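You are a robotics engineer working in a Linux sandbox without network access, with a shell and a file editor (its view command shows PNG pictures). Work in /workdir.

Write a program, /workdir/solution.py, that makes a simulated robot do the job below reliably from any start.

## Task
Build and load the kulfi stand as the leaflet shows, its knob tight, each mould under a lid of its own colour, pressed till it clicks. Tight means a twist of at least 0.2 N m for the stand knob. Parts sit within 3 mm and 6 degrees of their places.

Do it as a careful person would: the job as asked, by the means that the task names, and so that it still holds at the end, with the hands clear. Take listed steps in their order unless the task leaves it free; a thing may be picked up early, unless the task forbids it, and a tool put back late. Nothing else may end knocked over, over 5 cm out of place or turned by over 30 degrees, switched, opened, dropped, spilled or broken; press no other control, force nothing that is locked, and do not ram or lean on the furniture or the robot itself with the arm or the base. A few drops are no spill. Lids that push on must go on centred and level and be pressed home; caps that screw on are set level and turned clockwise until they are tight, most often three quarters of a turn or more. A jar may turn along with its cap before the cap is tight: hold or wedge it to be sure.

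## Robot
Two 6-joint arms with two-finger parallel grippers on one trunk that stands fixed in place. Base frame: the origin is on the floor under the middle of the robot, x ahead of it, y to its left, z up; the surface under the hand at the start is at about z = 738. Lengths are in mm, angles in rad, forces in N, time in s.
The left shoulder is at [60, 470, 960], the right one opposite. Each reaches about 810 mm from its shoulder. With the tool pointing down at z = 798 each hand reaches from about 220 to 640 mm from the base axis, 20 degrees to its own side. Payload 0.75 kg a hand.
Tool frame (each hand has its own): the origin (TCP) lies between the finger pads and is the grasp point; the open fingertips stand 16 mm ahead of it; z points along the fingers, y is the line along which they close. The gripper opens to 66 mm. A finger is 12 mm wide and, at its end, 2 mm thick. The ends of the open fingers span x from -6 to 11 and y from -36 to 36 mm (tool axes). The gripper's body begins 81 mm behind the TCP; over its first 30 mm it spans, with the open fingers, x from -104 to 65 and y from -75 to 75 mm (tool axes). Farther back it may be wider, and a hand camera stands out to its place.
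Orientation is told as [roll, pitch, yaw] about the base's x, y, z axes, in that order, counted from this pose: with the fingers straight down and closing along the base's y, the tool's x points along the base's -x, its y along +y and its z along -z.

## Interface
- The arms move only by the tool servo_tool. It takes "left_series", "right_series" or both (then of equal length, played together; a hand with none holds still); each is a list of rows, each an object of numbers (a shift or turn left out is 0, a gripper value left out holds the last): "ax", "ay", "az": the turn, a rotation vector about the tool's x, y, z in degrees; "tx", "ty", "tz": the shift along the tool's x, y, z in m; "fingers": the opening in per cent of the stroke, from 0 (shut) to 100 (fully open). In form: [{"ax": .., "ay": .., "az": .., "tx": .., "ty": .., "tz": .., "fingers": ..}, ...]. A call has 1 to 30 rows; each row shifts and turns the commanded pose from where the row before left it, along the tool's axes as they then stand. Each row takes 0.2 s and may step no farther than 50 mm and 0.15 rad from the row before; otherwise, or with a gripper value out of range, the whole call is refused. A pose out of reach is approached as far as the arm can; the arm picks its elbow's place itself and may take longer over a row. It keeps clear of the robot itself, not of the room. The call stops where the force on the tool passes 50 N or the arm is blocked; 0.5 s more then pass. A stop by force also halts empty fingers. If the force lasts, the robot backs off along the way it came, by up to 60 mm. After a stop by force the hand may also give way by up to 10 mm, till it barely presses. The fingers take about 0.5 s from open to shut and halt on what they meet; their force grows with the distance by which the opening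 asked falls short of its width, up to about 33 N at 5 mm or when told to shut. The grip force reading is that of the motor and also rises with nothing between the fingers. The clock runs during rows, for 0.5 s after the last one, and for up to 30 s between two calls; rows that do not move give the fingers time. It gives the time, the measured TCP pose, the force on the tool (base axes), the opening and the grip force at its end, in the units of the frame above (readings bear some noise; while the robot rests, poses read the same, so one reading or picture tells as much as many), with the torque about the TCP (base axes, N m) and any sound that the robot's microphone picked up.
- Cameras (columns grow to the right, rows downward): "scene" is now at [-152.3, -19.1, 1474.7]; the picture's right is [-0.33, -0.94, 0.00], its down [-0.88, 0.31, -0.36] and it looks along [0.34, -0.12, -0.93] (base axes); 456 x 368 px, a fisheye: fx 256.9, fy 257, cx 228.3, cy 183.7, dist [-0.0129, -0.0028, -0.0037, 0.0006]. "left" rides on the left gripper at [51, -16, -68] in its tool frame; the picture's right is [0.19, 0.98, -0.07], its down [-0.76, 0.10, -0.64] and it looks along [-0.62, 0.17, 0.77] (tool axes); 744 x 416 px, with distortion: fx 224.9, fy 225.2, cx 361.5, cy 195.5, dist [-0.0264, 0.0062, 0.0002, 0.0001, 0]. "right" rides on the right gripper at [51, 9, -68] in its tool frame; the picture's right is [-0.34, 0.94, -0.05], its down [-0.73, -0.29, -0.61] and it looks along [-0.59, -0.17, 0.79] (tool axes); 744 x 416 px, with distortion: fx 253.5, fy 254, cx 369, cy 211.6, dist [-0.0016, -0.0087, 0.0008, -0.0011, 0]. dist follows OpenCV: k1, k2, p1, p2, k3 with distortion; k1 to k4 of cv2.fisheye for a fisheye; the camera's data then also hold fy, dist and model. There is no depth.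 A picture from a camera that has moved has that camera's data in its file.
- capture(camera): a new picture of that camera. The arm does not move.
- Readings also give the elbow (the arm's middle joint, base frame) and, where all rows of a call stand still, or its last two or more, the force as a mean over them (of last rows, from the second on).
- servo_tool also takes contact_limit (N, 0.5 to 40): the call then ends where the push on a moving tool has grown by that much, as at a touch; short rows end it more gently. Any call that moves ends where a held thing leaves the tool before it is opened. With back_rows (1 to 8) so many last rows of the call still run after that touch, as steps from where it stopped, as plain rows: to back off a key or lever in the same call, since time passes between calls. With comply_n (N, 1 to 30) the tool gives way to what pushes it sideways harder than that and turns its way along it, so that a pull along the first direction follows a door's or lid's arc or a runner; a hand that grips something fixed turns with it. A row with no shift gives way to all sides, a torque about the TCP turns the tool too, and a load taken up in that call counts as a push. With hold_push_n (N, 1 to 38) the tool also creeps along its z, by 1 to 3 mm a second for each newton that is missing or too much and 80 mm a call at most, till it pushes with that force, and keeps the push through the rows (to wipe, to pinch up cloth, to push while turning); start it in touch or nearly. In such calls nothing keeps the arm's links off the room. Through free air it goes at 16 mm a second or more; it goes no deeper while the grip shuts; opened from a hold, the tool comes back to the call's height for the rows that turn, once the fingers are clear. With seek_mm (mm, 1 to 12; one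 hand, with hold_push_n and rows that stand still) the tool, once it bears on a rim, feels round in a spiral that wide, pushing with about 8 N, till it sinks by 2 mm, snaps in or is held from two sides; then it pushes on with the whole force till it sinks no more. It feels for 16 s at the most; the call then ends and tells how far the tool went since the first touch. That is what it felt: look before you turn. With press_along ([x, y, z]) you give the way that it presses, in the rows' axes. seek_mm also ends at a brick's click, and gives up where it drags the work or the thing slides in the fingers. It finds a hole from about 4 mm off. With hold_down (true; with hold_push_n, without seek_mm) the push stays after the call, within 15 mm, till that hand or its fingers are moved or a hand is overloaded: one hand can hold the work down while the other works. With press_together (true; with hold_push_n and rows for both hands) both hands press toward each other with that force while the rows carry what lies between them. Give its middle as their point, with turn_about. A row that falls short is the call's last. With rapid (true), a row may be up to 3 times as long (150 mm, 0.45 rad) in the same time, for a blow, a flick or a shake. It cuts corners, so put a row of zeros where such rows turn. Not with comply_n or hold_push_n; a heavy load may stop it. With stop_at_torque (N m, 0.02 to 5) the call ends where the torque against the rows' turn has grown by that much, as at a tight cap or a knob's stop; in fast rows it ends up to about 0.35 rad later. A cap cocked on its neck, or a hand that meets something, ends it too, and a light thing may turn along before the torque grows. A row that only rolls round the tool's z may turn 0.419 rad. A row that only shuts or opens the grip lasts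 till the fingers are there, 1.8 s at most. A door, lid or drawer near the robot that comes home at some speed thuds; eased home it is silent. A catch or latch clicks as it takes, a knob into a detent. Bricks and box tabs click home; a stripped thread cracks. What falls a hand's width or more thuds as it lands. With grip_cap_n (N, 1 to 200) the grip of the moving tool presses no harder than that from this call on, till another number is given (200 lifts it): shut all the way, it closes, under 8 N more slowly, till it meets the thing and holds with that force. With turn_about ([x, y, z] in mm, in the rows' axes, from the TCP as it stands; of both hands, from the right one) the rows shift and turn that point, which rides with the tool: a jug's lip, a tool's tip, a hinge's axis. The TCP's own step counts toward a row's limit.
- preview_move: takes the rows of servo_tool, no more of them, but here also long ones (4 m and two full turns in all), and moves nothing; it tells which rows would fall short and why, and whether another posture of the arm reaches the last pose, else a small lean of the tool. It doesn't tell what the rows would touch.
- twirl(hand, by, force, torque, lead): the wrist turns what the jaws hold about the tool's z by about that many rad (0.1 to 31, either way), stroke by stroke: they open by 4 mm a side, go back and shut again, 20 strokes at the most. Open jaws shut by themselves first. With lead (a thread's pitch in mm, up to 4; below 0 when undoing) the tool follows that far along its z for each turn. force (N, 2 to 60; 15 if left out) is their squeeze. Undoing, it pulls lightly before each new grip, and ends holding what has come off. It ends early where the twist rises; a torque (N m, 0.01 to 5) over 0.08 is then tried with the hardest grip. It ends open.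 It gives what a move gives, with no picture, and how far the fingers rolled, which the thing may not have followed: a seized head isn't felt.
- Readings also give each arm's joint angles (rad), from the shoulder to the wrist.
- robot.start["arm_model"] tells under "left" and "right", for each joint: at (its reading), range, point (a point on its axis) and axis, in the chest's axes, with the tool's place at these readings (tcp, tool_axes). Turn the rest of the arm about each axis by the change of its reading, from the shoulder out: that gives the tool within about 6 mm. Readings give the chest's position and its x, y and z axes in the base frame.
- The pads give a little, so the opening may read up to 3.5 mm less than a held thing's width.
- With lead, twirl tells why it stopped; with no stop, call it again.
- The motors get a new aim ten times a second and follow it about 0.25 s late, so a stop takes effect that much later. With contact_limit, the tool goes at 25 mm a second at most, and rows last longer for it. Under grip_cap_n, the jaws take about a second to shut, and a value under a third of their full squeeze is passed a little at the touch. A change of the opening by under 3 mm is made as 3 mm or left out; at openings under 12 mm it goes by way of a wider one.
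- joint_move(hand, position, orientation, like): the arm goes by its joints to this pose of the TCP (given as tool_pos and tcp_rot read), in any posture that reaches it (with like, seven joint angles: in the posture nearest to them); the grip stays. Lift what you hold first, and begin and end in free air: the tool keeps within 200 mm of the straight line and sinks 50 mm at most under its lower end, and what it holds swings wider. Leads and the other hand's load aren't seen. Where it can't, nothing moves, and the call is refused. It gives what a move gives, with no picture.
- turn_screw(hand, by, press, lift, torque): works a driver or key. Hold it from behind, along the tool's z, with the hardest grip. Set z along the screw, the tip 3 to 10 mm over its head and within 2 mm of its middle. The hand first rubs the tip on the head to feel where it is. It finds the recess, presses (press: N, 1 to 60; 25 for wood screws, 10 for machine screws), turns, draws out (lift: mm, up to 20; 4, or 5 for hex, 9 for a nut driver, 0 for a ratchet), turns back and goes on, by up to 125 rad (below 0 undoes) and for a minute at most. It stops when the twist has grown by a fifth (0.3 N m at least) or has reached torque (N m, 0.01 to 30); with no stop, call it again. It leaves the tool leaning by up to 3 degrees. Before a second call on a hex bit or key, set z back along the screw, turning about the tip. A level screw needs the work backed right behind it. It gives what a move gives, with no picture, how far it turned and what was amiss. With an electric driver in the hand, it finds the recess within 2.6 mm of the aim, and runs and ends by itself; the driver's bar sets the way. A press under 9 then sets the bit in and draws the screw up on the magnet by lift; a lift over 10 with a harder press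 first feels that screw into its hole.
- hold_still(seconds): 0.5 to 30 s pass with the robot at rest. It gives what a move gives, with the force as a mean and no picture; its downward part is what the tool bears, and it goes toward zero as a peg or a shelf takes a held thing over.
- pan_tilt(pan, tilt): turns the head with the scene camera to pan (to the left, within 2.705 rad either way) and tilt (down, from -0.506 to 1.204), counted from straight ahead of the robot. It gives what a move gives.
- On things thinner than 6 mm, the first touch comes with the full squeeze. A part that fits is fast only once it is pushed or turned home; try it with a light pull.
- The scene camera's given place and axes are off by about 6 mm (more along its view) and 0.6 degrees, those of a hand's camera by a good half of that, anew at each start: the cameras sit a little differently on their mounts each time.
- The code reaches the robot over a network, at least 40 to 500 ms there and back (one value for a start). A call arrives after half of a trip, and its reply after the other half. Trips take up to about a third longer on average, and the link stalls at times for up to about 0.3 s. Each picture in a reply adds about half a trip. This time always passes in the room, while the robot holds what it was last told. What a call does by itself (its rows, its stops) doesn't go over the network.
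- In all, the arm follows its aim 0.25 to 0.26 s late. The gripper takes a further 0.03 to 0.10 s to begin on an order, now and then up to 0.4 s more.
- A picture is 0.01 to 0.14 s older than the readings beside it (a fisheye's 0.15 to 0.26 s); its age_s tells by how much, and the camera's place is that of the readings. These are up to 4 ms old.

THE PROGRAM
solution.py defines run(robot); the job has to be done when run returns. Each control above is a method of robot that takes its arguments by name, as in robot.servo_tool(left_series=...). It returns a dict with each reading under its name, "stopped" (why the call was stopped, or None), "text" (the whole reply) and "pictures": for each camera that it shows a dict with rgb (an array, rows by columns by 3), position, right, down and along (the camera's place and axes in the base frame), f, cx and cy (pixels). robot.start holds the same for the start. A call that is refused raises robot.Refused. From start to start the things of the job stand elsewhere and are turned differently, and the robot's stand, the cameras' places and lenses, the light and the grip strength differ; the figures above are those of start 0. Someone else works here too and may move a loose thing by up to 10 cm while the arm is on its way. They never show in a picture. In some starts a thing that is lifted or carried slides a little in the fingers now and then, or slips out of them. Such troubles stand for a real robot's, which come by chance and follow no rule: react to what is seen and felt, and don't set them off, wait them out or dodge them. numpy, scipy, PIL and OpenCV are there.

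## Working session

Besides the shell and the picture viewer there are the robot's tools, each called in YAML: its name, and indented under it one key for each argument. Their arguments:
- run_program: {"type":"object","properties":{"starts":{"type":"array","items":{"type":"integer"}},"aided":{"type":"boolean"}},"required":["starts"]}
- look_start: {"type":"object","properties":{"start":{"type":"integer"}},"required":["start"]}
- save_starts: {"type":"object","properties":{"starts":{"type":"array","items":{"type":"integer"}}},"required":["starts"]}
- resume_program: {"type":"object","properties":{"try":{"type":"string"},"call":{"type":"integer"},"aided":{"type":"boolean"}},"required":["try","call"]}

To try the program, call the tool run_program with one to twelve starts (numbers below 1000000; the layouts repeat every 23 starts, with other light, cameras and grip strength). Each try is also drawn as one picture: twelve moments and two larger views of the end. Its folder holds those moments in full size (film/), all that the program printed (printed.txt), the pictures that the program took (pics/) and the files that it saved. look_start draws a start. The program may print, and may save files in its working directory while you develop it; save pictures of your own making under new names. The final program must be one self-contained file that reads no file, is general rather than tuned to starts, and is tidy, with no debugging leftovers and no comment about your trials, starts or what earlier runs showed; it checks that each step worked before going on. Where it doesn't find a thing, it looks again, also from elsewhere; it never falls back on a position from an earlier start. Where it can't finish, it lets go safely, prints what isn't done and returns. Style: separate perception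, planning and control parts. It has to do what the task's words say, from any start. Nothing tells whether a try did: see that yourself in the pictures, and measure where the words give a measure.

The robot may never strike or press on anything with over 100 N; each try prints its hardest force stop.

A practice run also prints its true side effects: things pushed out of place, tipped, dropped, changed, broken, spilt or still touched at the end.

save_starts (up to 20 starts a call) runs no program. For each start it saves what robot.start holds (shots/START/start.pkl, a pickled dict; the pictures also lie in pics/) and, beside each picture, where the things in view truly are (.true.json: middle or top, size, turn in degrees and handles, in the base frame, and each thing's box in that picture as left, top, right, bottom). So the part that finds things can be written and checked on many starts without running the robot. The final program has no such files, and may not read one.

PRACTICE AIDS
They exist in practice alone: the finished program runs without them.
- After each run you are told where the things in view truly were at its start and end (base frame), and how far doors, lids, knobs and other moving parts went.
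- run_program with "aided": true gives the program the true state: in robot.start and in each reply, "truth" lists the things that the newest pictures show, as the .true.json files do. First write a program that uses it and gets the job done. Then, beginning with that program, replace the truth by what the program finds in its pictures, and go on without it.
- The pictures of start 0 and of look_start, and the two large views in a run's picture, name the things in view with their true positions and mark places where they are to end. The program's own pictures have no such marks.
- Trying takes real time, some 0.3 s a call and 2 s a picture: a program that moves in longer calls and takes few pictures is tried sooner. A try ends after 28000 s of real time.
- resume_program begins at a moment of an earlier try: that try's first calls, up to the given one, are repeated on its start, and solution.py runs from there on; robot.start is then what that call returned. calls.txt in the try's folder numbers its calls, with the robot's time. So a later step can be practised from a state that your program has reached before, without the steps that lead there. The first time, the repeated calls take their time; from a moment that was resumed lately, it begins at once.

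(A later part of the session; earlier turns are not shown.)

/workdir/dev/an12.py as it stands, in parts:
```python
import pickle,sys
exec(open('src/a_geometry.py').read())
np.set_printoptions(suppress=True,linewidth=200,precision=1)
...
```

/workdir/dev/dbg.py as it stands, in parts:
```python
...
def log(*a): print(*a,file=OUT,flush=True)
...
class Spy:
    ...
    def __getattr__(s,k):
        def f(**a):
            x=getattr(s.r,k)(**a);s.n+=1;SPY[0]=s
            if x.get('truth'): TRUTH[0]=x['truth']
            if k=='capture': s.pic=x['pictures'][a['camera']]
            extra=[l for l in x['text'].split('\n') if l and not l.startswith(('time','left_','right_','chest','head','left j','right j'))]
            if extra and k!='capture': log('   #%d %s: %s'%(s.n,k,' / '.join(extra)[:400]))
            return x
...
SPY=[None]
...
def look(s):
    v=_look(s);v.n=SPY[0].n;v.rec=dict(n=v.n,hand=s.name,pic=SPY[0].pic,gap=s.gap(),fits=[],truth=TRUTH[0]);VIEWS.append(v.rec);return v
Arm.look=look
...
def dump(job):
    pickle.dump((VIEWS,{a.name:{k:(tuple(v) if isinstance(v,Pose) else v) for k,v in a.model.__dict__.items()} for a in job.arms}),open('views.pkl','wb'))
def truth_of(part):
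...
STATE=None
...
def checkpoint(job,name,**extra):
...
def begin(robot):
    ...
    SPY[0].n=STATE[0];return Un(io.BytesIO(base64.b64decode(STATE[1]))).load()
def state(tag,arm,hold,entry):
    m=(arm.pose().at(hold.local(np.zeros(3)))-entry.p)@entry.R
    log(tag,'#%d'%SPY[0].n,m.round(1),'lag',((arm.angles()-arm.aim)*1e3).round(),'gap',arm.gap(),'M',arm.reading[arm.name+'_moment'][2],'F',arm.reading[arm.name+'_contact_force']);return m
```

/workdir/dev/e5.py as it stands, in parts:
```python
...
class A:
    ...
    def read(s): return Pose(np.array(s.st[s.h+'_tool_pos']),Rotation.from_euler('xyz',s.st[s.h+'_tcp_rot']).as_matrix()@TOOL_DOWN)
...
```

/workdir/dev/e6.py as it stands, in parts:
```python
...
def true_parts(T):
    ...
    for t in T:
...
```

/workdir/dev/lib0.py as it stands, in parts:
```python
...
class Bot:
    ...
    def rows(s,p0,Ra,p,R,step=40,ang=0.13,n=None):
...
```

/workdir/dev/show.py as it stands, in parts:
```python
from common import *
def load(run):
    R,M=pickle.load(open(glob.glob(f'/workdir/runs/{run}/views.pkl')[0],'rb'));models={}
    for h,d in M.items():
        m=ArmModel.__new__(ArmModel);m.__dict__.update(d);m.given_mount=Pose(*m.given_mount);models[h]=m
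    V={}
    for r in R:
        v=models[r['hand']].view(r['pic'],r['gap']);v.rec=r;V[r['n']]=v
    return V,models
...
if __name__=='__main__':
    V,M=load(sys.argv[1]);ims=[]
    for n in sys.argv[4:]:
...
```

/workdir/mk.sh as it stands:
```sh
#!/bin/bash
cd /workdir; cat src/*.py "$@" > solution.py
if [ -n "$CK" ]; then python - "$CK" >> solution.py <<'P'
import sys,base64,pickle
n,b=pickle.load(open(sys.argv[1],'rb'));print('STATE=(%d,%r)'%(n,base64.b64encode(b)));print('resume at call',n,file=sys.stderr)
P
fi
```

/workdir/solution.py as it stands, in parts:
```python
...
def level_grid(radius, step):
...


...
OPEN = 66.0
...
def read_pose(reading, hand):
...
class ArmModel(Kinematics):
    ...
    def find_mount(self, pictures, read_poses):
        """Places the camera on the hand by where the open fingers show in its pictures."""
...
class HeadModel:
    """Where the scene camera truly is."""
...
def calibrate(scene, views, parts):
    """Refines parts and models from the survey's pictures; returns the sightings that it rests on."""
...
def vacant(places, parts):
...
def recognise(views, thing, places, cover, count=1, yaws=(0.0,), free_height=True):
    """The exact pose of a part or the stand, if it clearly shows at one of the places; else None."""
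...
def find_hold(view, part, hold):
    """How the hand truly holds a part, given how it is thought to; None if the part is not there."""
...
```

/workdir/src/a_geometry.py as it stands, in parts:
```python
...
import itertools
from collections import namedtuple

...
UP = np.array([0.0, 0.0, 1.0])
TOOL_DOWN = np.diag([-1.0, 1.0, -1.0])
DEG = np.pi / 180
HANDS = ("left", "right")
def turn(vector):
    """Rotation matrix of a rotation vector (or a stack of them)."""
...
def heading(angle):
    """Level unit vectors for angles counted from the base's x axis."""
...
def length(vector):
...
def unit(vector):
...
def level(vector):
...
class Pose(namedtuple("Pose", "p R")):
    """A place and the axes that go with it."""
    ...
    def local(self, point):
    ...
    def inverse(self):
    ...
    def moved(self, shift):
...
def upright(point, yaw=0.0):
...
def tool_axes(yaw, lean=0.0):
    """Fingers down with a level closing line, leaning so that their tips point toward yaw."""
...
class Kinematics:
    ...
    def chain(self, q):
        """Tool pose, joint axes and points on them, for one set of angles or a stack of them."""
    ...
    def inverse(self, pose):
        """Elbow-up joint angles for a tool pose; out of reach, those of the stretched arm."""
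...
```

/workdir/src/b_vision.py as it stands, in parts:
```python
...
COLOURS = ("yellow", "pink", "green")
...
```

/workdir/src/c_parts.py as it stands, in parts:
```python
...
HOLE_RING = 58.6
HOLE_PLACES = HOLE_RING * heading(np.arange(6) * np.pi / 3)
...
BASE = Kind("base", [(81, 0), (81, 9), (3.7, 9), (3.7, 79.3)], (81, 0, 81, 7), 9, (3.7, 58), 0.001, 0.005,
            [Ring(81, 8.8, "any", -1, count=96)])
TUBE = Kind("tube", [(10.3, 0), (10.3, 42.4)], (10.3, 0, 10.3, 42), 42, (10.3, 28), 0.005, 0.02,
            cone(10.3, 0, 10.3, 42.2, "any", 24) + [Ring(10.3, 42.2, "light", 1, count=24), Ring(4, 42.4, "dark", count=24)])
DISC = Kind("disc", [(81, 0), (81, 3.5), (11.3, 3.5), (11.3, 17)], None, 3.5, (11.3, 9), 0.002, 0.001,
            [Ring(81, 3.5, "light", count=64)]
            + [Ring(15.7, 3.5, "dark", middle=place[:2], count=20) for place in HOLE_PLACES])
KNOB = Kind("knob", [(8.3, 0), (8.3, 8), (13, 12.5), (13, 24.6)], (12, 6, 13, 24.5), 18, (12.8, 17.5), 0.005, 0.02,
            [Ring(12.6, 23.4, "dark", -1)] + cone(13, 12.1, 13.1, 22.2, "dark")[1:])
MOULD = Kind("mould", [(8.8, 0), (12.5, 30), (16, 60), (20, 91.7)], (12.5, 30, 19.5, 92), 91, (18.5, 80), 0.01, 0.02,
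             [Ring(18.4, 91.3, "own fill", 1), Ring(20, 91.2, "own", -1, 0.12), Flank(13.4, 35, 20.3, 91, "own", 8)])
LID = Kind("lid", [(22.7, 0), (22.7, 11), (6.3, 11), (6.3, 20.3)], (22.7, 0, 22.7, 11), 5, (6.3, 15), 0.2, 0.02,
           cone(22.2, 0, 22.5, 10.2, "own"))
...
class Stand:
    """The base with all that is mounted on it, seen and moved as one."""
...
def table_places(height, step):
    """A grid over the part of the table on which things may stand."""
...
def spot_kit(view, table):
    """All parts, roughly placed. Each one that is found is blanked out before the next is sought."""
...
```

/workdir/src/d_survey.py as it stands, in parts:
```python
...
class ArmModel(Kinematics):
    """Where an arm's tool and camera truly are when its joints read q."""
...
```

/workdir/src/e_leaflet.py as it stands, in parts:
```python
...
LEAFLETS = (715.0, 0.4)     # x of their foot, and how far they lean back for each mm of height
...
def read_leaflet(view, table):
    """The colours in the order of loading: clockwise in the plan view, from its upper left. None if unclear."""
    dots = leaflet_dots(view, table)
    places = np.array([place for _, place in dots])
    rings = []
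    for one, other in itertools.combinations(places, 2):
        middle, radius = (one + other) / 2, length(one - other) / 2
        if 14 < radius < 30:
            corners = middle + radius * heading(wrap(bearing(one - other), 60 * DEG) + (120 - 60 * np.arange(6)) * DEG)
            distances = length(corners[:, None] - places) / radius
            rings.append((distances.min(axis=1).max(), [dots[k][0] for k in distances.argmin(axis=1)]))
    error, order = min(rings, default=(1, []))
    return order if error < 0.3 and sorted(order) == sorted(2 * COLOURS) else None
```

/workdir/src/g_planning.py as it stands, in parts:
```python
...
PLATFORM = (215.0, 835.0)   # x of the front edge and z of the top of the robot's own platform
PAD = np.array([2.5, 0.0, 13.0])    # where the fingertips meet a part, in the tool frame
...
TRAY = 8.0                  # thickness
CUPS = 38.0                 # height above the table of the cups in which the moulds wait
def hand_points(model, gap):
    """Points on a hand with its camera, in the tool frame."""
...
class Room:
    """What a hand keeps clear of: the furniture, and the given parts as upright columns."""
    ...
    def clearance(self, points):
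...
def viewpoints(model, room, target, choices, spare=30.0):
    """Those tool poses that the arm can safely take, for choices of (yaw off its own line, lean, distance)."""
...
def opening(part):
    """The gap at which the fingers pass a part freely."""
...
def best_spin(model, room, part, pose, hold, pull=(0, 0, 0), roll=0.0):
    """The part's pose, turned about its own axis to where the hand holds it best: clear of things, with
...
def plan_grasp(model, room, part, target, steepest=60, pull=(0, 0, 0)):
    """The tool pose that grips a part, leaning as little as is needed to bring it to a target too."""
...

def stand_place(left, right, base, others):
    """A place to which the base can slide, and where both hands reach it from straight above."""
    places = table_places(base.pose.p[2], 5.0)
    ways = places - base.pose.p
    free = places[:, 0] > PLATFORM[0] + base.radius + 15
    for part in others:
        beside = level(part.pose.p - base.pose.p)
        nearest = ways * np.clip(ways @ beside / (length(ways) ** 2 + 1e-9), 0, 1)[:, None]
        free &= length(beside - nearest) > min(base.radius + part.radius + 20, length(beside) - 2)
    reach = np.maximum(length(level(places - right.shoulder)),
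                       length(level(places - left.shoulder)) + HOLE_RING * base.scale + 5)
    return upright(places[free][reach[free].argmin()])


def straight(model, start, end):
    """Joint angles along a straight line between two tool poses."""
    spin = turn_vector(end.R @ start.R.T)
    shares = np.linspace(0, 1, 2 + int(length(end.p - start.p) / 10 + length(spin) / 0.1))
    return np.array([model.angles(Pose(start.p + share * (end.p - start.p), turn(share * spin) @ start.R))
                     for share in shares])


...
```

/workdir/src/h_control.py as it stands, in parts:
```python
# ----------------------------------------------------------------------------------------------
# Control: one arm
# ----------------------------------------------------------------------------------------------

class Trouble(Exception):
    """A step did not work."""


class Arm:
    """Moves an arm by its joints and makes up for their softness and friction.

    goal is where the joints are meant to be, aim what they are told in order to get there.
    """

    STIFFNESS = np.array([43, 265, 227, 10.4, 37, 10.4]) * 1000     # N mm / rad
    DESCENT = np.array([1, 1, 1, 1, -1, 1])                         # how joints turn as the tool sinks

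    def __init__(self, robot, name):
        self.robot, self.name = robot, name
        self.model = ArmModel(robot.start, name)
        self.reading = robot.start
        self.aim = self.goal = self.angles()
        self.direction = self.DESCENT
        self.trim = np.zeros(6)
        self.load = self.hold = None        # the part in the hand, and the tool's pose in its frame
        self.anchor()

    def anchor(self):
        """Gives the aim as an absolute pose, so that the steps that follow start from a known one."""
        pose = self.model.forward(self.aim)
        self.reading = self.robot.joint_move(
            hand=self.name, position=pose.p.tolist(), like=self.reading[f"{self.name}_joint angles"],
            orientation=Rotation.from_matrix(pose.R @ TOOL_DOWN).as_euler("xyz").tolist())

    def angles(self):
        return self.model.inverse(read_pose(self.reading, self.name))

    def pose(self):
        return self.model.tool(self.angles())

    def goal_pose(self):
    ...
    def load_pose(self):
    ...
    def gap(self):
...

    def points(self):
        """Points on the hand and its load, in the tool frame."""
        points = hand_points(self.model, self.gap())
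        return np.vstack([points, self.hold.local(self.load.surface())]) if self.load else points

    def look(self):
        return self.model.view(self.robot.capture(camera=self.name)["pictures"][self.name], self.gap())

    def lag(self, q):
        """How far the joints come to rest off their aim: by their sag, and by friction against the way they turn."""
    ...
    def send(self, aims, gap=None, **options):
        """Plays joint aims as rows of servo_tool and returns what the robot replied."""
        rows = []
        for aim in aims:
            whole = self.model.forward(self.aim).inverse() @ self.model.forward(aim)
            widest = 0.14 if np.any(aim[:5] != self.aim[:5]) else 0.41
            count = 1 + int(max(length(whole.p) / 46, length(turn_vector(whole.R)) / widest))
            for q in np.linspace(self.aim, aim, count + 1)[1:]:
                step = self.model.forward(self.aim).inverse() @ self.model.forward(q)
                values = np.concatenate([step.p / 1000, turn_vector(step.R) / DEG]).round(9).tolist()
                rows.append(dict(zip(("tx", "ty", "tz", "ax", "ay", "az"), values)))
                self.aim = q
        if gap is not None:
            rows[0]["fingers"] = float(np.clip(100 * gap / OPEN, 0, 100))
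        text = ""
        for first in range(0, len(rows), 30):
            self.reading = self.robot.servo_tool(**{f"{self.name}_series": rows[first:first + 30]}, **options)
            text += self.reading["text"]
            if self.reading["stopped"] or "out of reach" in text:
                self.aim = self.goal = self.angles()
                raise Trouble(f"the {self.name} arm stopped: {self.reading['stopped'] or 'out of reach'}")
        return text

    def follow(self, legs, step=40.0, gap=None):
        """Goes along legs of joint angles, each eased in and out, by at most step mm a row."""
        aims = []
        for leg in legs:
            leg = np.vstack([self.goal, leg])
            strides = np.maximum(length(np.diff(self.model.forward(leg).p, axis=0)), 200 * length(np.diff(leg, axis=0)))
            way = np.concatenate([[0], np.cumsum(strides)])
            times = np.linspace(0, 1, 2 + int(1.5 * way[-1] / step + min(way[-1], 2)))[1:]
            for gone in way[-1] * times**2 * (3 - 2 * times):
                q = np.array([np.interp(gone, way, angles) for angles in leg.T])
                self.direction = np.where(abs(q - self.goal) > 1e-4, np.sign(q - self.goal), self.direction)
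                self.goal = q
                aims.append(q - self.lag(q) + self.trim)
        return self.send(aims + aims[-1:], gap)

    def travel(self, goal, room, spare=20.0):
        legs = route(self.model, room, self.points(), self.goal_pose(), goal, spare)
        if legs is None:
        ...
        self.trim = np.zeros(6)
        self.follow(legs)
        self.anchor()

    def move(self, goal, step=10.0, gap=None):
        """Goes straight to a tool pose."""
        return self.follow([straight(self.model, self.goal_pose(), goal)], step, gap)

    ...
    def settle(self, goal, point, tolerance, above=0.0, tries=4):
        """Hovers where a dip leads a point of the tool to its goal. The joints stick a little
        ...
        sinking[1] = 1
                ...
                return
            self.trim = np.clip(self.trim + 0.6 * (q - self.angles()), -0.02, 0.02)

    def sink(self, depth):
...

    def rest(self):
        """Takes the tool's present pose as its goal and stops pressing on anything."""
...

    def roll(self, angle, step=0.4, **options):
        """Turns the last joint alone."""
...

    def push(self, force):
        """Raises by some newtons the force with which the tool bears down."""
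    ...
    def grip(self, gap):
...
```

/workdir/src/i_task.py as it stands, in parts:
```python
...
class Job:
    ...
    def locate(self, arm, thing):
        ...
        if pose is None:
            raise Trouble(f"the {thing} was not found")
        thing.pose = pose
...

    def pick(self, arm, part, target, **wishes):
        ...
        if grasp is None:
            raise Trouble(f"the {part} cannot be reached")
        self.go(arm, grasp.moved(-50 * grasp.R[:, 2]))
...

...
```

```bash
cd /workdir && cp -r src src_v1 && python - <<'E'
import re
def sub(f,a,b,n=1):
    s=open(f).read();assert a in s,(f,a);open(f,'w').write(s.replace(a,b) if n==0 else s.replace(a,b,n))
sub('src/a_geometry.py','from collections import namedtuple','from collections import Counter, namedtuple')
g='src/g_planning.py'
s=open(g).read()
i=s.index('def stand_place');j=s.index('def straight')
s=s[:i]+'''# How a kind of part goes onto the part that carries it. mouth and rest: the heights of its foot above
# the carrier's at which it enters and at which it comes to rest; steepest: how far the hand may lean,
# in degrees; aside: how far off it is held to leave the seat in view; roll: where the wrist should be.
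Fitting = namedtuple("Fitting", "mouth rest steepest aside roll", defaults=(60, 0.0, 0.0))
FITTINGS = {
    "tube": Fitting(79.3, 9.0),
    "disc": Fitting(79.3, 51.4, aside=150),
    "knob": Fitting(79.3, 74.6, steepest=0, roll=-2.3),
    "mould": Fitting(3.5, -42.4),
    "lid": Fitting(91.7, 86.1, steepest=15, aside=55),
}


class Seat:
    """The place of a part on its carrier."""

    def __init__(self, part, carrier, offset=(0, 0, 0)):
        self.part, self.carrier, self.offset = part, carrier, offset
        self.fitting = FITTINGS[part.kind.name]

    def at(self, height):
        return upright(self.carrier.pose.at((self.offset + height * UP) * self.carrier.scale))

    def mouth(self):
        return self.at(self.fitting.mouth)

    def rest(self):
        return self.at(self.fitting.rest)

    def is_taken(self):
        off = self.part.pose.p - self.rest().p
        return length(level(off)) < 6 and -10 < off[2] < 4


def loading_holes(disc, model):
    """The disc's holes in clockwise order, beginning with the three that are farthest from an arm."""
    farthest = length(disc.pose.at(HOLE_PLACES) - model.shoulder).argmax()
    return HOLE_PLACES[(farthest + 1 - np.arange(6)) % 6]


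def stand_place(left, right, stand, others):
    """A place to which the stand can slide, and where both hands reach it from straight above.
    None if it stands about as well where it is."""
    places = np.vstack([stand.pose.p, table_places(stand.pose.p[2], 5.0)])
    ways = places - stand.pose.p
    free = places[:, 0] > PLATFORM[0] + stand.radius + 15
    for part in others:
        beside = level(part.pose.p - stand.pose.p)
        nearest = ways * np.clip(ways @ beside / (length(ways) ** 2 + 1e-9), 0, 1)[:, None]
        free &= length(beside - nearest) > min(stand.radius + part.radius + 20, length(beside) - 2)
    reach = np.maximum(length(level(places - right.shoulder)),
                       length(level(places - left.shoulder)) + HOLE_RING * stand.scale + 5)
    best = np.where(free, reach, np.inf).argmin()
    return upright(places[best]) if reach[0] > reach[best] + 14 else None


def spare_places(part, others, table):
    """Free places on the bare strip of the table in front of the boards, the nearest first."""
    places = np.array([(300, y, table) for y in range(-400, 401, 40)])
    for other in others:
        places = places[length(level(places - other.pose.p)) > part.radius + other.radius + 40]
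    return [upright(place) for place in sorted(places, key=lambda place: length(place - part.pose.p))]


'''+s[j:]
open(g,'w').write(s)

h='src/h_control.py'
sub(h,'''class Trouble(Exception):
    """A step did not work."""
''','''class Trouble(Exception):
    """A step did not work."""


class Snug(Trouble):
    """A turn ended because its torque had grown."""
''')
sub(h,'''        self.anchor()

    def anchor''','''        self.snaps = 0                      # how many have been heard
        self.anchor()

    def anchor''')
sub(h,'''        self.reading = self.robot.joint_move(
            hand=self.name, position=pose.p.tolist(), like=self.reading[f"{self.name}_joint angles"],
            orientation=Rotation.from_matrix(pose.R @ TOOL_DOWN).as_euler("xyz").tolist())
''','''        with suppress(self.robot.Refused):
            self.reading = self.robot.joint_move(
                hand=self.name, position=pose.p.tolist(), like=self.reading[f"{self.name}_joint angles"],
                orientation=Rotation.from_matrix(pose.R @ TOOL_DOWN).as_euler("xyz").tolist())
''')
sub('src/a_geometry.py','from collections import Counter, namedtuple\n','from collections import Counter, namedtuple\nfrom contextlib import suppress\n')
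sub(h,'''    def points(self):''','''    def torque(self):
        """The torque with which the load resists a clockwise turn."""
        return self.reading[f"{self.name}_moment"][2]

    def grips(self, part):
        """Whether the fingers stand as far apart as the part is thick."""
        return -4.5 < self.gap() - 2 * part.kind.grip[0] * part.scale < 2.5

    def points(self):''')
sub(h,'''rows of servo_tool and returns what the robot replied."""''','''rows of servo_tool."""''')
s=open(h).read()
i=s.index('        text = ""');j=s.index('    def follow')
s=s[:i]+'''        for first in range(0, len(rows), 30):
            self.reading = self.robot.servo_tool(**{f"{self.name}_series": rows[first:first + 30]}, **options)
            text = self.reading["text"]
            self.snaps += "snap" in text or "click" in text
            if self.reading["stopped"] or "out of reach" in text:
                self.aim = self.goal = self.angles()
                raise (Snug if "torque grew" in text else Trouble)(self.reading["stopped"] or "a pose was out of reach")

'''+s[j:]
s=s.replace('return self.send(','self.send(').replace('return self.follow(','self.follow(')
i=s.index('    def rest(self)');j=s.index('    def roll')
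s=s[:i]+'''    def dwell(self, goal):
        """Stays at a tool pose without pressing on anything: in the middle of the joints' friction."""
        self.goal, self.direction = self.model.angles(goal), np.zeros(6)
        self.send(np.linspace(self.aim, self.goal - self.lag(self.goal) + self.trim, 4)[1:])

    def rest(self):
        self.trim = np.zeros(6)
        self.dwell(self.pose())

    def retrim(self):
        """Makes up for most of the way by which the free arm has missed its goal."""
        self.trim = np.clip(self.trim + 0.6 * (self.goal - self.angles()), -0.02, 0.02)

'''+s[j:]
s=s.replace('''            self.trim = np.clip(self.trim + 0.6 * (q - self.angles()), -0.02, 0.02)''','''            self.retrim()''')
s+='''# ----------------------------------------------------------------------------------------------
# Control: handling the parts
# ----------------------------------------------------------------------------------------------

PECKS = [0.5 * np.sqrt(k) * heading(2.4 * k) for k in range(16)]
STROKE = 2.5        # the wrist's roll to either side while screwing
PITCH = 1.0         # of the knob's thread
TIGHT = 0.42        # N m; twice what is asked, as the reading has the wrist's friction in it
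FIRMEST = 44        # N on a lid


def take(arm, part, grasp):
    """Comes down on a part from above and grips it."""
    above = grasp.moved(UP * (part.height - part.kind.grip[1] * part.scale + 10))
    arm.move(above, gap=opening(part))
    arm.settle(above, PAD, 0.7)
    arm.move(grasp, 5)
    arm.grip(0)
    arm.load, arm.hold = part, part.pose.inverse() @ arm.pose()
    if not arm.grips(part):
        release(arm)
        raise Trouble(f"the fingers missed the {part}")


def release(arm):
    arm.rest()
    arm.grip(opening(arm.load))
    arm.load = None
    arm.move(arm.goal_pose().moved(50 * UP))
    arm.grip(OPEN)


def drag(arm, place):
    """Slides the load over the table. The soft arm falls short, so it aims farther till it is there."""
    grasp = aim = arm.goal_pose()
    for _ in range(4):
        missing = level(place.p - arm.pose().at(PAD))
        if length(missing) < 4:
            break
        aim = aim.moved(missing)
        arm.move(aim, 12)
    arm.move(grasp.moved(level(arm.pose().at(PAD) - grasp.at(PAD))))


def height_over(arm, pose):
    return arm.load_pose().p[2] - pose.p[2]


def hover(arm, pose, tolerance, above=0.0):
    """Brings the load's foot to a pose, or to where a dip leads it there."""
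    arm.settle(pose @ arm.hold, arm.hold.local(np.zeros(3)), tolerance, above)


def enter(arm, mouth):
    """Pecks lightly round the mouth of a close fit till the load slips in."""
    for offset in PECKS:
        hover(arm, mouth.moved(offset), 0.5, above=4)
        arm.sink(height_over(arm, mouth) + (4.5 if arm.load.kind is KNOB else 6.5))
        if height_over(arm, mouth) < -2.8:
            return
        arm.sink(-12)
    raise Trouble(f"the {arm.load} did not enter its seat")


def lower(arm, rest):
    """Lowers the load by stages, and checks that something bears it at the right height."""
    start = height_over(arm, rest)
    for height in np.linspace(start, -7, 2 + int(abs(start + 7) / 14))[1:]:
        arm.move(rest.moved(height * UP) @ arm.hold, 5)
        if height_over(arm, rest) > max(height, 0) + 7:
            raise Trouble(f"the {arm.load} stuck on its way down")
    if height_over(arm, rest) < -4.5:
        raise Trouble(f"nothing bears the {arm.load}")
    arm.load.pose = rest


def screw(arm):
    """Turns the knob down stroke by stroke, following it along its thread, till it is tight."""
    for _ in range(14):
        arm.rest()
        arm.push(5)
        try:
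            arm.roll(STROKE - arm.goal[5], 0.2, stop_at_torque=0.14)
        except Snug:
            if tighten(arm):
                return
        regrip(arm, -STROKE - arm.angles()[5])
    raise Trouble("the knob did not become tight")


def tighten(arm):
    """Turns the snug knob on by small steps, bearing down so that the stand stays put."""
    arm.rest()
    arm.push(18)
    for _ in range(9):
        arm.roll(0.05)
        if arm.torque() > TIGHT:
            return True
    return arm.torque() > 0.75 * TIGHT


def regrip(arm, roll=0.0):
    """Opens the fingers, rolls the wrist and grips the load anew at the height of its grip."""
    arm.rest()
    arm.grip(opening(arm.load))
    arm.roll(roll)
    arm.retrim()
    arm.dwell(arm.goal_pose().moved(UP * ((arm.load.pose @ arm.hold).p[2] - arm.goal_pose().p[2])))
    arm.grip(0)
    if not arm.grips(arm.load):
        raise Trouble(f"the {arm.load} is gone")


def press(arm, snaps):
    """Bears down on the lid harder and harder, till more snaps than the given count have been heard."""
    for _ in range(2):
        arm.rest()
        for _ in range(FIRMEST // 4):
            arm.push(4)
            if arm.snaps > snaps:
                arm.push(4)
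                return
        regrip(arm)
    raise Trouble(f"the {arm.load} did not click")


'''
s=s.replace('''        regrip(arm, -STROKE - arm.angles()[5])''','''        sunk = min(sunk + PITCH * (arm.angles()[5] + STROKE) / (2 * np.pi), THREAD)
        arm.load.pose = start.moved(-sunk * UP)
        regrip(arm, -STROKE - arm.angles()[5])''').replace('''    for _ in range(14):
        arm.rest()''','''    start, sunk = arm.load.pose, 0.0
    for _ in range(14):
        arm.rest()''').replace('''PITCH = 1.0         # of the knob's thread
''','''PITCH = 1.0         # of the knob's thread
THREAD = 6.5        # how far the knob can go down it
''')
open(h,'w').write(s)
E
rm src/i_task.py
cat > src/i_bench.py <<'E'
# ----------------------------------------------------------------------------------------------
# The bench: what is known of the things on it, and where the hands go to look at them
# ----------------------------------------------------------------------------------------------

TABLE = 738.0       # roughly, till the survey has measured it
HEAD_POSES = [(0.05, 0.8), (0.2, 0.9), (-0.1, 0.7)]

# Viewpoints as (yaw off the arm's line, lean, distance).
SURVEY_OWN_SIDE = [(0, 30, 330), (-30, 20, 260), (-85, 0, 250), (0, 5, 230), (85, 0, 250), (55, 25, 280)]
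SURVEY_MIDDLE = [(45, 15, 300), (-5, 15, 260)]
LEAFLET_LOOKS = [(0, 35, 300), (25, 35, 250)]
CLOSE_LOOKS = [(yaw, 15, 200) for yaw in (-50, -25, 0, 25, 50)]
WIDE_LOOKS = [(yaw, 10, 300) for yaw in (0, 40)]


class Bench:
    def __init__(self, robot):
        self.robot = robot
        self.arms = self.left, self.right = [Arm(robot, hand) for hand in HANDS]
        self.away = set(self.arms)      # the arms that are not parked
        self.head = HeadModel()
        self.table = TABLE
        self.parts = []
        self.stand = self.order = None

    def part(self, kind):
        return next(part for part in self.parts if part.kind is kind)

    def others(self, thing=None):
        without = self.stand.parts if isinstance(thing, Stand) else [thing]
        return [part for part in self.parts if part not in without]

    def holder(self, part):
        return next((arm for arm in self.arms if arm.load is part), None)

    def free_arms(self, point):
        """The arms that hold nothing, the one nearer to a point first."""
        return sorted((arm for arm in self.arms if not arm.load), key=lambda arm: length(arm.model.shoulder - point))

    def room(self, without=None, floor=CUPS):
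        return Room(self.table + floor, [part for part in self.others(without) if not self.holder(part)])

    def go(self, arm, pose, spare=20.0):
        """Takes one hand to a pose, once the other one is out of the way."""
        for other in self.away - {arm}:
            self.park(other)
        self.away.add(arm)
        arm.travel(pose, self.room(), spare)

    def park(self, arm):
        pose = Pose(np.array([270, np.sign(arm.model.shoulder[1]) * 440, 1000]), TOOL_DOWN)
        if arm.load:
            pose = Pose(pose.p + [60, 0, -60], tool_axes(0.0, np.arcsin(-arm.hold.R[2, 0])))
        arm.travel(pose, self.room())
        self.away.discard(arm)

    def looks(self, arm, target, choices):
        """Views of a target from the first and the last of the viewpoints that the arm can take."""
        poses = viewpoints(arm.model, self.room(), target, choices)
        views = []
        for pose in poses[:1] + poses[1:][-1:]:
            self.go(arm, pose)
            views.append(arm.look())
        return views

    def survey(self):
        """Finds all parts and the errors of arms and cameras, and reads the leaflet."""
        for pan, tilt in HEAD_POSES:
            self.robot.pan_tilt(pan=pan, tilt=tilt)
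            for arm in self.arms:
                self.park(arm)
            for model in (self.head, self.left.model, self.right.model):
                model.errors = np.zeros_like(model.errors)
            overview = self.robot.capture(camera="scene")["pictures"]["scene"]
            self.parts = spot_kit(self.head.view(overview), TABLE)
            coloured = np.mean([part.at(part.kind.focus) for part in self.parts if part.colour], axis=0)
            left_views, right_views = self.tour(self.left, coloured), self.tour(self.right, self.part(DISC).pose.p)
            tube = self.part(TUBE)
            sightings = calibrate(self.head.view(overview), left_views + right_views, self.others(tube))
            if all(sum(sighting.view.model is arm.model for sighting in sightings) >= 8 for arm in self.arms):
                break
        else:
            raise Trouble("the parts could not be made out")
        self.stand = Stand(self.part(BASE))
        self.table, tube.scale = self.stand.pose.p[2], self.stand.scale
        places = vacant(table_places(self.table + TRAY, 3.0), self.others(tube))
        tube.pose = recognise(right_views, tube, places[places[:, 1] < 100], self.others(tube), 3) or tube.pose
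        self.order = self.read_order(left_views + right_views)

    def tour(self, arm, side):
        """Views of the arm's own side of the table and of the base, in many postures."""
        pictures, readings = [], []
        for target, choices in ((side, SURVEY_OWN_SIDE), (self.part(BASE).pose.p, SURVEY_MIDDLE)):
            for pose in viewpoints(arm.model, self.room(), target, choices, 40):
                self.go(arm, pose, 35)
                pictures.append(self.robot.capture(camera=arm.name)["pictures"][arm.name])
                readings.append(read_pose(arm.reading, arm.name))
        arm.model.find_mount(pictures, readings)
        return [arm.model.view(picture, OPEN) for picture in pictures]

    def read_order(self, views):
        """The order of colours that most views of the leaflet show. Looks again till two of them agree."""
        votes = Counter()
        pages = (np.array([LEAFLETS[0] + 50, y, self.table + 100]) for y in (0, 150, -150, 300, -300))
        for batch in itertools.chain([views], (self.looks(self.free_arms(page)[0], page, LEAFLET_LOOKS) for page in pages)):
            votes.update(filter(None, (read_leaflet(view, self.table) for view in batch)))
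            if max(votes.values(), default=0) > 1:
                break
        if not votes:
            raise Trouble("the leaflet could not be read")
        return votes.most_common(1)[0][0]

    def find(self, views, thing, middle, radius, **options):
        """Places a thing anew if the views show it within a radius of a point, and tells whether they do."""
        places = middle + level_grid(radius, min(radius / 4, 2.5))
        if radius > 30:
            places = np.vstack([vacant(places, self.others(thing)), middle + level_grid(8, 2)])
            options.update(count=3, yaws=np.arange(-30, 30, 6) * DEG if thing.kind is DISC else [0.0])
        pose = views and recognise(views, thing, places, [part for part in self.parts if part is not thing], **options)
        thing.pose = pose or thing.pose
        return bool(pose)

    def locate(self, thing):
        """Looks at a thing from two sides, where it should be or else wherever it seems to be. Returns the views."""
        for guess in itertools.chain([thing.pose.p], self.sweep(thing)):
            views = self.looks(self.free_arms(guess)[0], guess + thing.kind.focus * UP, CLOSE_LOOKS)
            if self.find(views, thing, guess, 120):
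                return views
        raise Trouble(f"the {thing} was not found")

    def sweep(self, thing):
        """Looks over the whole table, near a lost thing's last place first, and yields where it seems to be."""
        last = level(thing.pose.p) + (self.table + TRAY / 2) * UP
        patches = [np.array([x, y, last[2]]) for x in (340, 580) for y in range(-360, 501, 210)]
        for patch in [last] + sorted(patches, key=lambda patch: length(patch - last)):
            if self.find(self.looks(self.free_arms(patch)[0], patch, WIDE_LOOKS), thing, patch, 170):
                yield thing.pose.p


E
cat > src/j_job.py <<'E'
# ----------------------------------------------------------------------------------------------
# The job
# ----------------------------------------------------------------------------------------------

TRIES = 8       # at each step


class Job:
    def __init__(self, robot):
        self.bench = Bench(robot)

    def perform(self):
        self.bench.survey()
        for seat in self.seats():
            self.persist(seat)

    def seats(self):
        """The leaflet's steps in their order. Each one is worked out when those before it are done."""
        bench = self.bench
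        for kind in (TUBE, DISC, KNOB):
            yield Seat(bench.part(kind), bench.part(BASE))
        bench.locate(bench.stand)
        for colour, hole in zip(bench.order, loading_holes(bench.part(DISC), bench.left.model)):
            yield Seat(self.handiest(MOULD, colour), bench.part(DISC), hole)
        for mould in [part for part in bench.stand.parts if part.kind is MOULD]:
            yield Seat(self.handiest(LID, mould.colour), mould)

    def handiest(self, kind, colour):
        loose = [part for part in self.bench.others(self.bench.stand) if part.kind is kind and part.colour == colour]
        return min(loose, key=lambda part: length(part.pose.p - self.bench.left.model.shoulder))

    def persist(self, seat):
        """Tries a step till it has worked, looking at things anew after each failure."""
        for failures in range(TRIES):
            try:
                if failures:
                    self.recover(regrasp=failures % 3 == 0)
                self.bring_stand()
                self.install(seat)
                self.bench.stand.parts.append(seat.part)
                return
            except Trouble as trouble:
                print(f"Fitting the {seat.part}: {trouble}.")
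        raise Trouble(f"the {seat.part} could not be fitted")

    def recover(self, regrasp):
        for arm in self.bench.arms:
            if arm.load and not arm.grips(arm.load):
                arm.load.pose = upright(level(arm.load_pose().p) + self.bench.table * UP)
                release(arm)
            elif arm.load and regrasp and arm.load.kind is not MOULD:
                self.set_down(arm)
        self.bench.locate(self.bench.stand)

    def bring_stand(self):
        """Slides the stand, which is too heavy to lift, to where both hands work on it well."""
        bench, stand = self.bench, self.bench.stand
        while stand_place(bench.left.model, bench.right.model, stand, bench.others(stand)):
            views = bench.locate(stand)
            place = stand_place(bench.left.model, bench.right.model, stand, bench.others(stand))
            if place is None:
                return
            arm, way = bench.free_arms(stand.pose.p)[0], place.p - stand.pose.p
            handle = [part for part in stand.parts if not part.colour][-1]
            grasp = plan_grasp(arm.model, bench.room(handle, 0), handle, handle.pose.moved(way), pull=unit(way))
            self.pick(arm, handle, grasp, views)
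            try:
                drag(arm, place)
            finally:
                stand.pose = stand.pose.moved(level(arm.pose().at(PAD) - stand.pose.p))
                release(arm)
            bench.locate(stand)
            if length(place.p - stand.pose.p) > 0.8 * length(way):
                raise Trouble("the stand did not come along")

    def install(self, seat):
        bench, part = self.bench, seat.part
        arm = bench.holder(part)
        if arm is None:
            views = bench.locate(part)
            if seat.is_taken() and part.kind not in (KNOB, LID):
                return
            arm = self.fetch(seat, views)
        snaps = arm.snaps
        if not seat.is_taken():
            self.insert(arm, seat)
        try:
            if part.kind is KNOB:
                screw(arm)
            elif part.kind is LID:
                press(arm, snaps)
        finally:
            release(arm)
        if part.kind not in (KNOB, LID):
            self.check(arm, seat)

    def fetch(self, seat, views):
        """Grips a part so that it can go on its seat, if need be after moving it nearer. Returns the arm."""
        bench, part = self.bench, seat.part
        for _ in range(3):
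            for arm in bench.free_arms(part.pose.p):
                grasp = plan_grasp(arm.model, bench.room(part, 0), part, seat.rest(), seat.fitting.steepest)
                if grasp:
                    self.pick(arm, part, grasp, views)
                    return arm
            arm = bench.free_arms(part.pose.p)[0]
            place = spare_places(part, bench.others(part), bench.table)[0]
            self.pick(arm, part, plan_grasp(arm.model, bench.room(part, 0), part, place), views)
            self.set_down(arm)
            views = bench.locate(part)
        raise Trouble("no grip suits its seat")

    def pick(self, arm, part, grasp, views):
        """Grips a part after a last look from close by, which shows whether it is still there."""
        if grasp is None:
            raise Trouble(f"the {part} cannot be reached")
        thing = self.bench.stand if part in self.bench.stand.parts else part
        planned = part.at(part.kind.grip[1])
        self.bench.go(arm, grasp.moved(-50 * grasp.R[:, 2]))
        last = [arm.look()]
        if not (self.bench.find(last, thing, thing.pose.p, 4) and self.bench.find(views + last, thing, thing.pose.p, 4)):
            raise Trouble(f"the {thing} is no longer where it was")
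        take(arm, part, grasp.moved(part.at(part.kind.grip[1]) - planned))

    def carry(self, arm, pose, roll=0.0):
        """The load's pose at a place, turned to where the arm holds it best."""
        pose = best_spin(arm.model, self.bench.room(floor=0), arm.load, pose, arm.hold, roll=roll)
        if pose is None:
            raise Trouble(f"the {arm.load} cannot be brought to its place")
        return pose

    def set_down(self, arm):
        place = self.carry(arm, spare_places(arm.load, self.bench.others(arm.load), self.bench.table)[0])
        self.bench.go(arm, place.moved(30 * UP) @ arm.hold)
        arm.hold = find_hold(arm.look(), arm.load, arm.hold) or arm.hold
        lower(arm, place)
        release(arm)

    def aim(self, arm, seat):
        """Carries the load to above its seat and looks at both. Returns the load's pose in the seat's mouth."""
        bench, part, stand = self.bench, arm.load, self.bench.stand
        for _ in range(3):
            mouth = Pose(seat.mouth().p, self.carry(arm, seat.rest(), seat.fitting.roll).R)
            above = mouth.moved(22 * UP) @ arm.hold
            bench.go(arm, above.moved(above.R[:, 1] * np.copysign(seat.fitting.aside, above.local(part.pose.p)[1])))
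            view = arm.look()
            arm.hold = find_hold(view, part, arm.hold) or arm.hold
            part.pose = arm.load_pose()
            if not any(bench.find([view], stand, stand.pose.p, radius, free_height=False) for radius in (25, 130)):
                raise Trouble("the stand is no longer where it was")
            if seat.carrier.kind is MOULD and not bench.find([view], seat.carrier, seat.carrier.pose.p, 4, free_height=False):
                continue
            if length(seat.mouth().p - mouth.p) < 8:
                mouth = Pose(seat.mouth().p, mouth.R)
                if seat.fitting.aside:
                    bench.go(arm, mouth.moved(22 * UP) @ arm.hold)
                return mouth
        raise Trouble("its seat does not show clearly")

    def insert(self, arm, seat):
        mouth = self.aim(arm, seat)
        if seat.part.kind is MOULD:
            hover(arm, mouth, 1.0, above=4)
        else:
            enter(arm, mouth)
            mouth = mouth.moved(level(arm.load_pose().p - mouth.p))
        lower(arm, mouth.moved(seat.rest().p - seat.mouth().p))

    def check(self, arm, seat):
        """Looks whether the part that the hand has just let go of sits on its seat."""
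        views = [arm.look()]
        self.bench.find(views, self.bench.stand, self.bench.stand.pose.p, 20, free_height=False)
        if not (self.bench.find(views, seat.part, seat.rest().p, 4) and seat.is_taken()):
            raise Trouble("it does not show on its seat")

    def withdraw(self):
        """Sets down whatever is still held and takes the hands clear."""
        for arm in self.bench.arms:
            with suppress(Trouble):
                if arm.load:
                    self.set_down(arm)
                self.bench.park(arm)


def run(robot):
    job = Job(robot)
    try:
        job.perform()
        print("The stand is built and loaded.")
    except Trouble as trouble:
        undone = ", ".join(map(str, job.bench.others(job.bench.stand))) or "all parts"
        print(f"Stopped because {trouble}. Not fitted: {undone}.")
    job.withdraw()
E
sed -i 's/    return order if error < 0.3/    return tuple(order) if error < 0.3/' src/e_leaflet.py
sed -i '/^PLATE_TOP/d' src/c_parts.py; grep -n PLATE_TOP src/*; ./mk.sh; python -m pyflakes solution.py 2>&1 | head; python -c "import solution"
```

```text
python3.13: No module named pyflakes
```

```bash
cd /workdir && df -h . | tail -1; du -sh runs; ls runs/026_start9/pics | head -5; ls runs/026_start9/pics | wc -l;  ls runs/020_start9/pics | head -8; ls runs/020_start9/pics | tail -4; head -12 runs/020_start9/calls.txt | cut -c1-150; du -sh runs/026_start9/*
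```

```text
/dev/vda        252G  2.9G   79G   4% /
1.4G	runs
326_left.json
326_left.png
329_left.json
329_left.png
332_left.json
72
000_left.json
000_left.png
000_right.json
000_right.png
000_scene.json
000_scene.png
010_scene.json
010_scene.png
248_right.json
248_right.png
288_right.json
288_right.png
1 0.8 s joint_move
2 1.6 s joint_move
3 2.9 s pan_tilt
4 6.4 s servo_tool
5 7.2 s joint_move
6 12.0 s servo_tool
7 12.8 s joint_move
8 12.9 s capture
9 22.0 s servo_tool
10 22.8 s joint_move
11 22.9 s capture
12 26.4 s servo_tool
12K	runs/026_start9/calls.txt
16K	runs/026_start9/ck_lid0.pkl
16K	runs/026_start9/ck_lid1.pkl
16K	runs/026_start9/ck_lid2.pkl
16K	runs/026_start9/ck_moulds.pkl
2.0M	runs/026_start9/film
1.0M	runs/026_start9/film.png
16K	runs/026_start9/out.txt
17M	runs/026_start9/pics
0	runs/026_start9/printed.txt
84K	runs/026_start9/solution.py
33M	runs/026_start9/views.pkl
```

```bash
cd /workdir && cp dev/dbg.py dev/dbg_v1.py && python - <<'E'
s=open('dev/dbg.py').read()
s=s.replace("v.rec=dict(n=v.n,hand=s.name,pic=SPY[0].pic,","v.rec=dict(n=v.n,hand=s.name,pic=dict(SPY[0].pic,rgb=cv2.imencode('.png',SPY[0].pic['rgb'])[1]),")
s=s.replace("job.arms","job.bench.arms")
s=s.replace("if x.get('truth'): TRUTH[0]=x['truth']","if x.get('truth'): TRUTH[0]=x['truth']\n            s.t=x.get('time',getattr(s,'t',0))")
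i=s.index('def state(')
s=s[:i]+'''def brief(arm):
    return '#%d %s'%(SPY[0].n,(arm.load_pose().p if arm.load else arm.pose().p).round(1))+' gap %.1f M %.2f Fz %.0f'%(arm.gap(),arm.torque(),arm.reading[arm.name+'_contact_force'][2])
def traced(name):
    f=globals()[name]
    def g(arm,*a,**k):
        n=SPY[0].n
        try: return f(arm,*a,**k)
        finally: log(' ',name,arm.name[0],'%d calls'%(SPY[0].n-n),brief(arm),*['to %s'%x.p.round(1) for x in a if isinstance(x,Pose) and name!='take'],*(['lean %.0f'%(np.arccos(-arm.pose().R[2,2])/DEG),'T',tshort(a[0])] if name=='take' else []))
    globals()[name]=g
def tshort(part):
    t=TRUTH[0] and truth_of(part);return t and (t['centre'],t['tilt'],t['foot_top_z'][0])
for _n in 'take drag enter lower screw tighten regrip press'.split(): traced(_n)
_sink=Arm.sink
def sink(s,d):
    _sink(s,d)
    if d>0: log('   peck',brief(s))
Arm.sink=sink
_print=print
def print(*a,**k):
    if 'file' in k: _print(*a,**k)
    else: log('!!!! #%d'%SPY[0].n,*a);_print('#%d'%SPY[0].n,str(a[0])[:110])
_persist=Job.persist
def persist(s,seat):
    k=len(s.bench.stand.parts);checkpoint(s,str(k));log('=====',k,seat.part,'t=%.0f'%SPY[0].t);_persist(s,seat);log('  done',tshort(seat.part),tshort(s.bench.part(BASE)))
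    if k>=LAST: raise Trouble('enough')
Job.persist=persist
LAST=99
def seats(s):
    b=s.bench;M=b.stand.parts
    while len(M)<16:
        k=len(M)-1
        if k<3: yield Seat(b.part((TUBE,DISC,KNOB)[k]),M[0]);continue
        if not hasattr(s,'holes'): b.locate(b.stand);s.holes=loading_holes(b.part(DISC),b.left.model)
        yield Seat(s.handiest(MOULD,b.order[k-3]),b.part(DISC),s.holes[k-3]) if k<9 else Seat(s.handiest(LID,M[k-5].colour),M[k-5])
Job.seats=seats
def run(robot):
    job,X=begin(robot);SPY[0].t=0
    try:
        if STATE is None: job.bench.survey();log(job.bench.order,'scale %.3f'%job.bench.stand.scale)
        for seat in job.seats(): job.persist(seat)
        print('ALL DONE')
    except Trouble as e: print('STOP %s'%e)
    except Exception: log(traceback.format_exc());print('CRASH')
    try: job.withdraw()
    except Exception: log(traceback.format_exc())
    log('END t=%.0f real %.0f'%(SPY[0].t,time.time()-T0));dump(job)
'''
open('dev/dbg.py','w').write(s)
s=open('dev/show.py').read()
s=s.replace("v=models[r['hand']].view(r['pic'],r['gap']);v.rec=r;V[r['n']]=v","""if only and r['n'] not in only: continue
        if r['pic']['rgb'].ndim<3: r['pic']['rgb']=cv2.imdecode(r['pic']['rgb'],1)
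        v=models[r['hand']].view(r['pic'],r['gap']);v.rec=r;V[r['n']]=v""").replace("def load(run):","def load(run,only=None):").replace("V,M=load(sys.argv[1]);","V,M=load(sys.argv[1],[int(n.strip('rf')) for n in sys.argv[4:]]);")
open('dev/show.py','w').write(s)
s=open('src/h_control.py').read()
s=s.replace('''def release(arm):
    arm.rest()
''','''def release(arm):
    with suppress(Trouble):
        arm.rest()
''')
open('src/h_control.py','w').write(s)
E
cat > dev/t11.py <<'E'
from common import *
import json
for s in range(23):
    st=pickle.load(open(f'/workdir/shots/{s}/start.pkl','rb'))
    T=json.load(open(glob.glob(f'/workdir/shots/{s}/pics/*scene.true.json')[0]))
    if s==0: print(type(T), str(T)[:300])
    T=[t for t in (T['things'] if isinstance(T,dict) else T) if 'board' not in t['name']]
    print(s,len(T),end='; ')
E
cd dev; python t11.py
```

```text
<class 'dict'> {'time_s': 0.0, 'things': [{'name': 'kulfi stand base', 'centre': [482.0, 10.0, 777.0], 'size': [162.0, 162.0, 79.0], 'yaw': -87.0, 'tilt': 0, 'foot_top_z': [738.0, 817.0], 'box': [145, 89, 190, 126]}, {'name': 'spacer tube', 'centre': [664.0, -79.0, 759.0], 'size': [21.0, 21.0, 42.0], 'yaw': -166.0
0 16; 1 16; 2 16; 3 16; 4 16; 5 16; 6 16; 7 16; 8 16; 9 16; 10 16; 11 16; 12 16; 13 16; 14 16; 15 16; 16 16; 17 16; 18 16; 19 16; 20 16; 21 16; 22 16; 
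```

```bash
cd /workdir/dev && cat > t11.py <<'E'
from common import *
import json
for s in map(int,sys.argv[1:]):
    st=pickle.load(open(f'/workdir/shots/{s}/start.pkl','rb'))
    T=[t for t in json.load(open(glob.glob(f'/workdir/shots/{s}/pics/*scene.true.json')[0]))['things'] if 'board' not in t['name']]
    L,R=ArmModel(st,'left'),ArmModel(st,'right');P=true_parts(T);g=lambda k:next(p for p in P if p.kind is k);base=g(BASE);z=base.pose.p[2];S=Stand(base)
    oth=lambda *q:[p for p in P if p not in q]
    lean=lambda G:'--' if G is None else '%d'%round(np.arcsin(-G.R[2,0])/DEG)
    pl=stand_place(L,R,S,oth(base));way=pl.p-base.pose.p;m=min((L,R),key=lambda m:length(m.shoulder-base.pose.p))
    out=[s,'u%.2f'%base.scale,pl.p[:2],lean(plan_grasp(m,Room(z,oth(base)),base,pl,pull=unit(way)))];S.pose=pl
    def do(seat,m):
        G=plan_grasp(m,Room(z,oth(seat.part)),seat.part,seat.rest(),seat.fitting.steepest);o=lean(G)
        if G is None: o+='(%s)'%lean(plan_grasp(m,Room(z,oth(seat.part)),seat.part,spare_places(seat.part,oth(seat.part),z)[0]))
        else:
            c=Room(z,oth(seat.part)).clearance(G.at(hand_points(m,opening(seat.part))))
            if c<5: o+='c%.0f'%c
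        seat.part.pose=seat.rest();S.parts.append(seat.part);return o
    out+=['|']+[do(Seat(g(k),base),R) for k in (TUBE,DISC,KNOB)]
    near=lambda k,c:min((p for p in oth(*S.parts) if p.kind is k and p.colour==c),key=lambda p:length(p.pose.p-L.shoulder))
    first=[lean(plan_grasp(L,Room(z,oth(p)),p,Seat(p,g(DISC),loading_holes(g(DISC),L)[0]).rest())) for p in (near(MOULD,c) for c in COLOURS)]
    out+=['|',*first,'|']+[do(Seat(near(MOULD,c),g(DISC),h),L) for c,h in zip(COLOURS*2,loading_holes(g(DISC),L))]
    out+=['|']+[do(Seat(near(LID,m.colour),m),L) for m in S.parts[4:10]]
    print(*out,flush=True)
E
time (python t11.py $(seq 0 11) > /tmp/a & python t11.py $(seq 12 22) > /tmp/b; wait; cat /tmp/a /tmp/b)
```

```text
0 u1.00 [315.  35.] 15 | 40 10 0 | 0 10 5 | 0 10 5 0 20 5 | 0 0 0 0 0 0
1 u1.00 [315.  35.] 0 | -40 0 0 | 0 -10 0 | 0 -10 0 0 15 -10 | 0 0 0 0 0 0
2 u1.04 [315.  40.] 15 | 0 0 0 | 0 20 10 | 0 20 10 5 -25 20 | 0 0 0 0 0 0
3 u1.08 [320.  20.] -35 | 0 0 0 | 5 -15 -5 | 5 -15 -5 0 -25 15 | 0 5 0 0 0 0
4 u1.02 [315.  35.] -10 | 0 10 0 | 0 -15 5 | 0 -15 5 0 -20 15 | 0 0 0 0 0 0
5 u1.04 [315.  30.] 35 | 0 0 0 | 0 10 0 | 0 10 0 0 20 5 | 0 0 0 0 0 0
6 u1.07 [320.  40.] 10 | 0 0 0 | 0 20 15 | 0 20 15 5 30 15 | 0 0 0 0 0 0
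7 u1.13 [325.  40.] 25 | 20 0 0 | 5 25 15 | 5 25 15 -5 30 25 | 0 0 0 0 0 0
8 u1.05 [315.  40.] 25 | 0 10 0 | 10 30 20 | 10 30 20 15 -35 25 | 0 0 0 0 0 0
9 u0.98 [310.  35.] 10 | 0 0 0 | 0 -10 0 | 0 -10 0 0 15 10 | 0 0 0 0 0 0
10 u1.09 [320.  40.] -20 | 0 0 0 | 0 20 -10 | 0 20 -10 5 30 15 | 0 0 0 0 0 0
11 u1.07 [320.  40.] 5 | 0 0 0 | -5 30 25 | -5 30 25 15 40 25 | 0 0 0 0 0 0
12 u1.13 [325.  40.] 0 | 0 20 --(0) | 0 10 0 | 0 10 0 0 15 10 | 0 5 0 0 0 0
13 u1.04 [315.  40.] 15 | 0 0 0 | 5 25 10 | 5 25 10 5 25 -20 | 0 0 0 0 0 0
14 u1.09 [320.  40.] 0 | 0 5 0 | 0 5 0 | 0 5 0 0 -10 0 | 0 0 0 0 0 0
15 u0.99 [315.  35.] 15 | 0 10 0 | 0 20 15 | 0 20 15 5 -25 15 | 0 0 0 0 0 0
16 u1.13 [325.  40.] 0 | 0 0 0 | 0 20 5 | 0 20 5 0 25 15 | 0 0 0 0 0 0
17 u1.11 [325.  40.] 0 | 0 10 --(0) | 5 25 -10 | 5 25 -10 5 30 -20 | 0 5 0 0 0 0
18 u1.13 [325.  40.] 15 | 0 20 --(0) | 5 25 -5 | 5 25 -5 5 25 25 | 0 5 0 0 0 0
19 u1.06 [320.  40.] 10 | 0 10 0 | 0 0 0 | 0 5 0 0 10 0 | 0 0 0 0 0 0
20 u1.10 [320.  40.] 0 | -20 10 0 | 0 5 0 | 0 5 0 0 10 0 | 0 0 0 0 0 0
21 u1.05 [320.  40.] 25 | 0 20 0 | 0 15 0 | 0 15 0 0 20 15 | 0 0 0 0 0 0
22 u1.03 [315.  35.] 0 | 0 5 0 | 0 0 0 | 0 5 0 0 -10 0 | 0 0 0 0 0 0
real	0m6.017s
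user	0m10.815s
sys	0m0.044s
```

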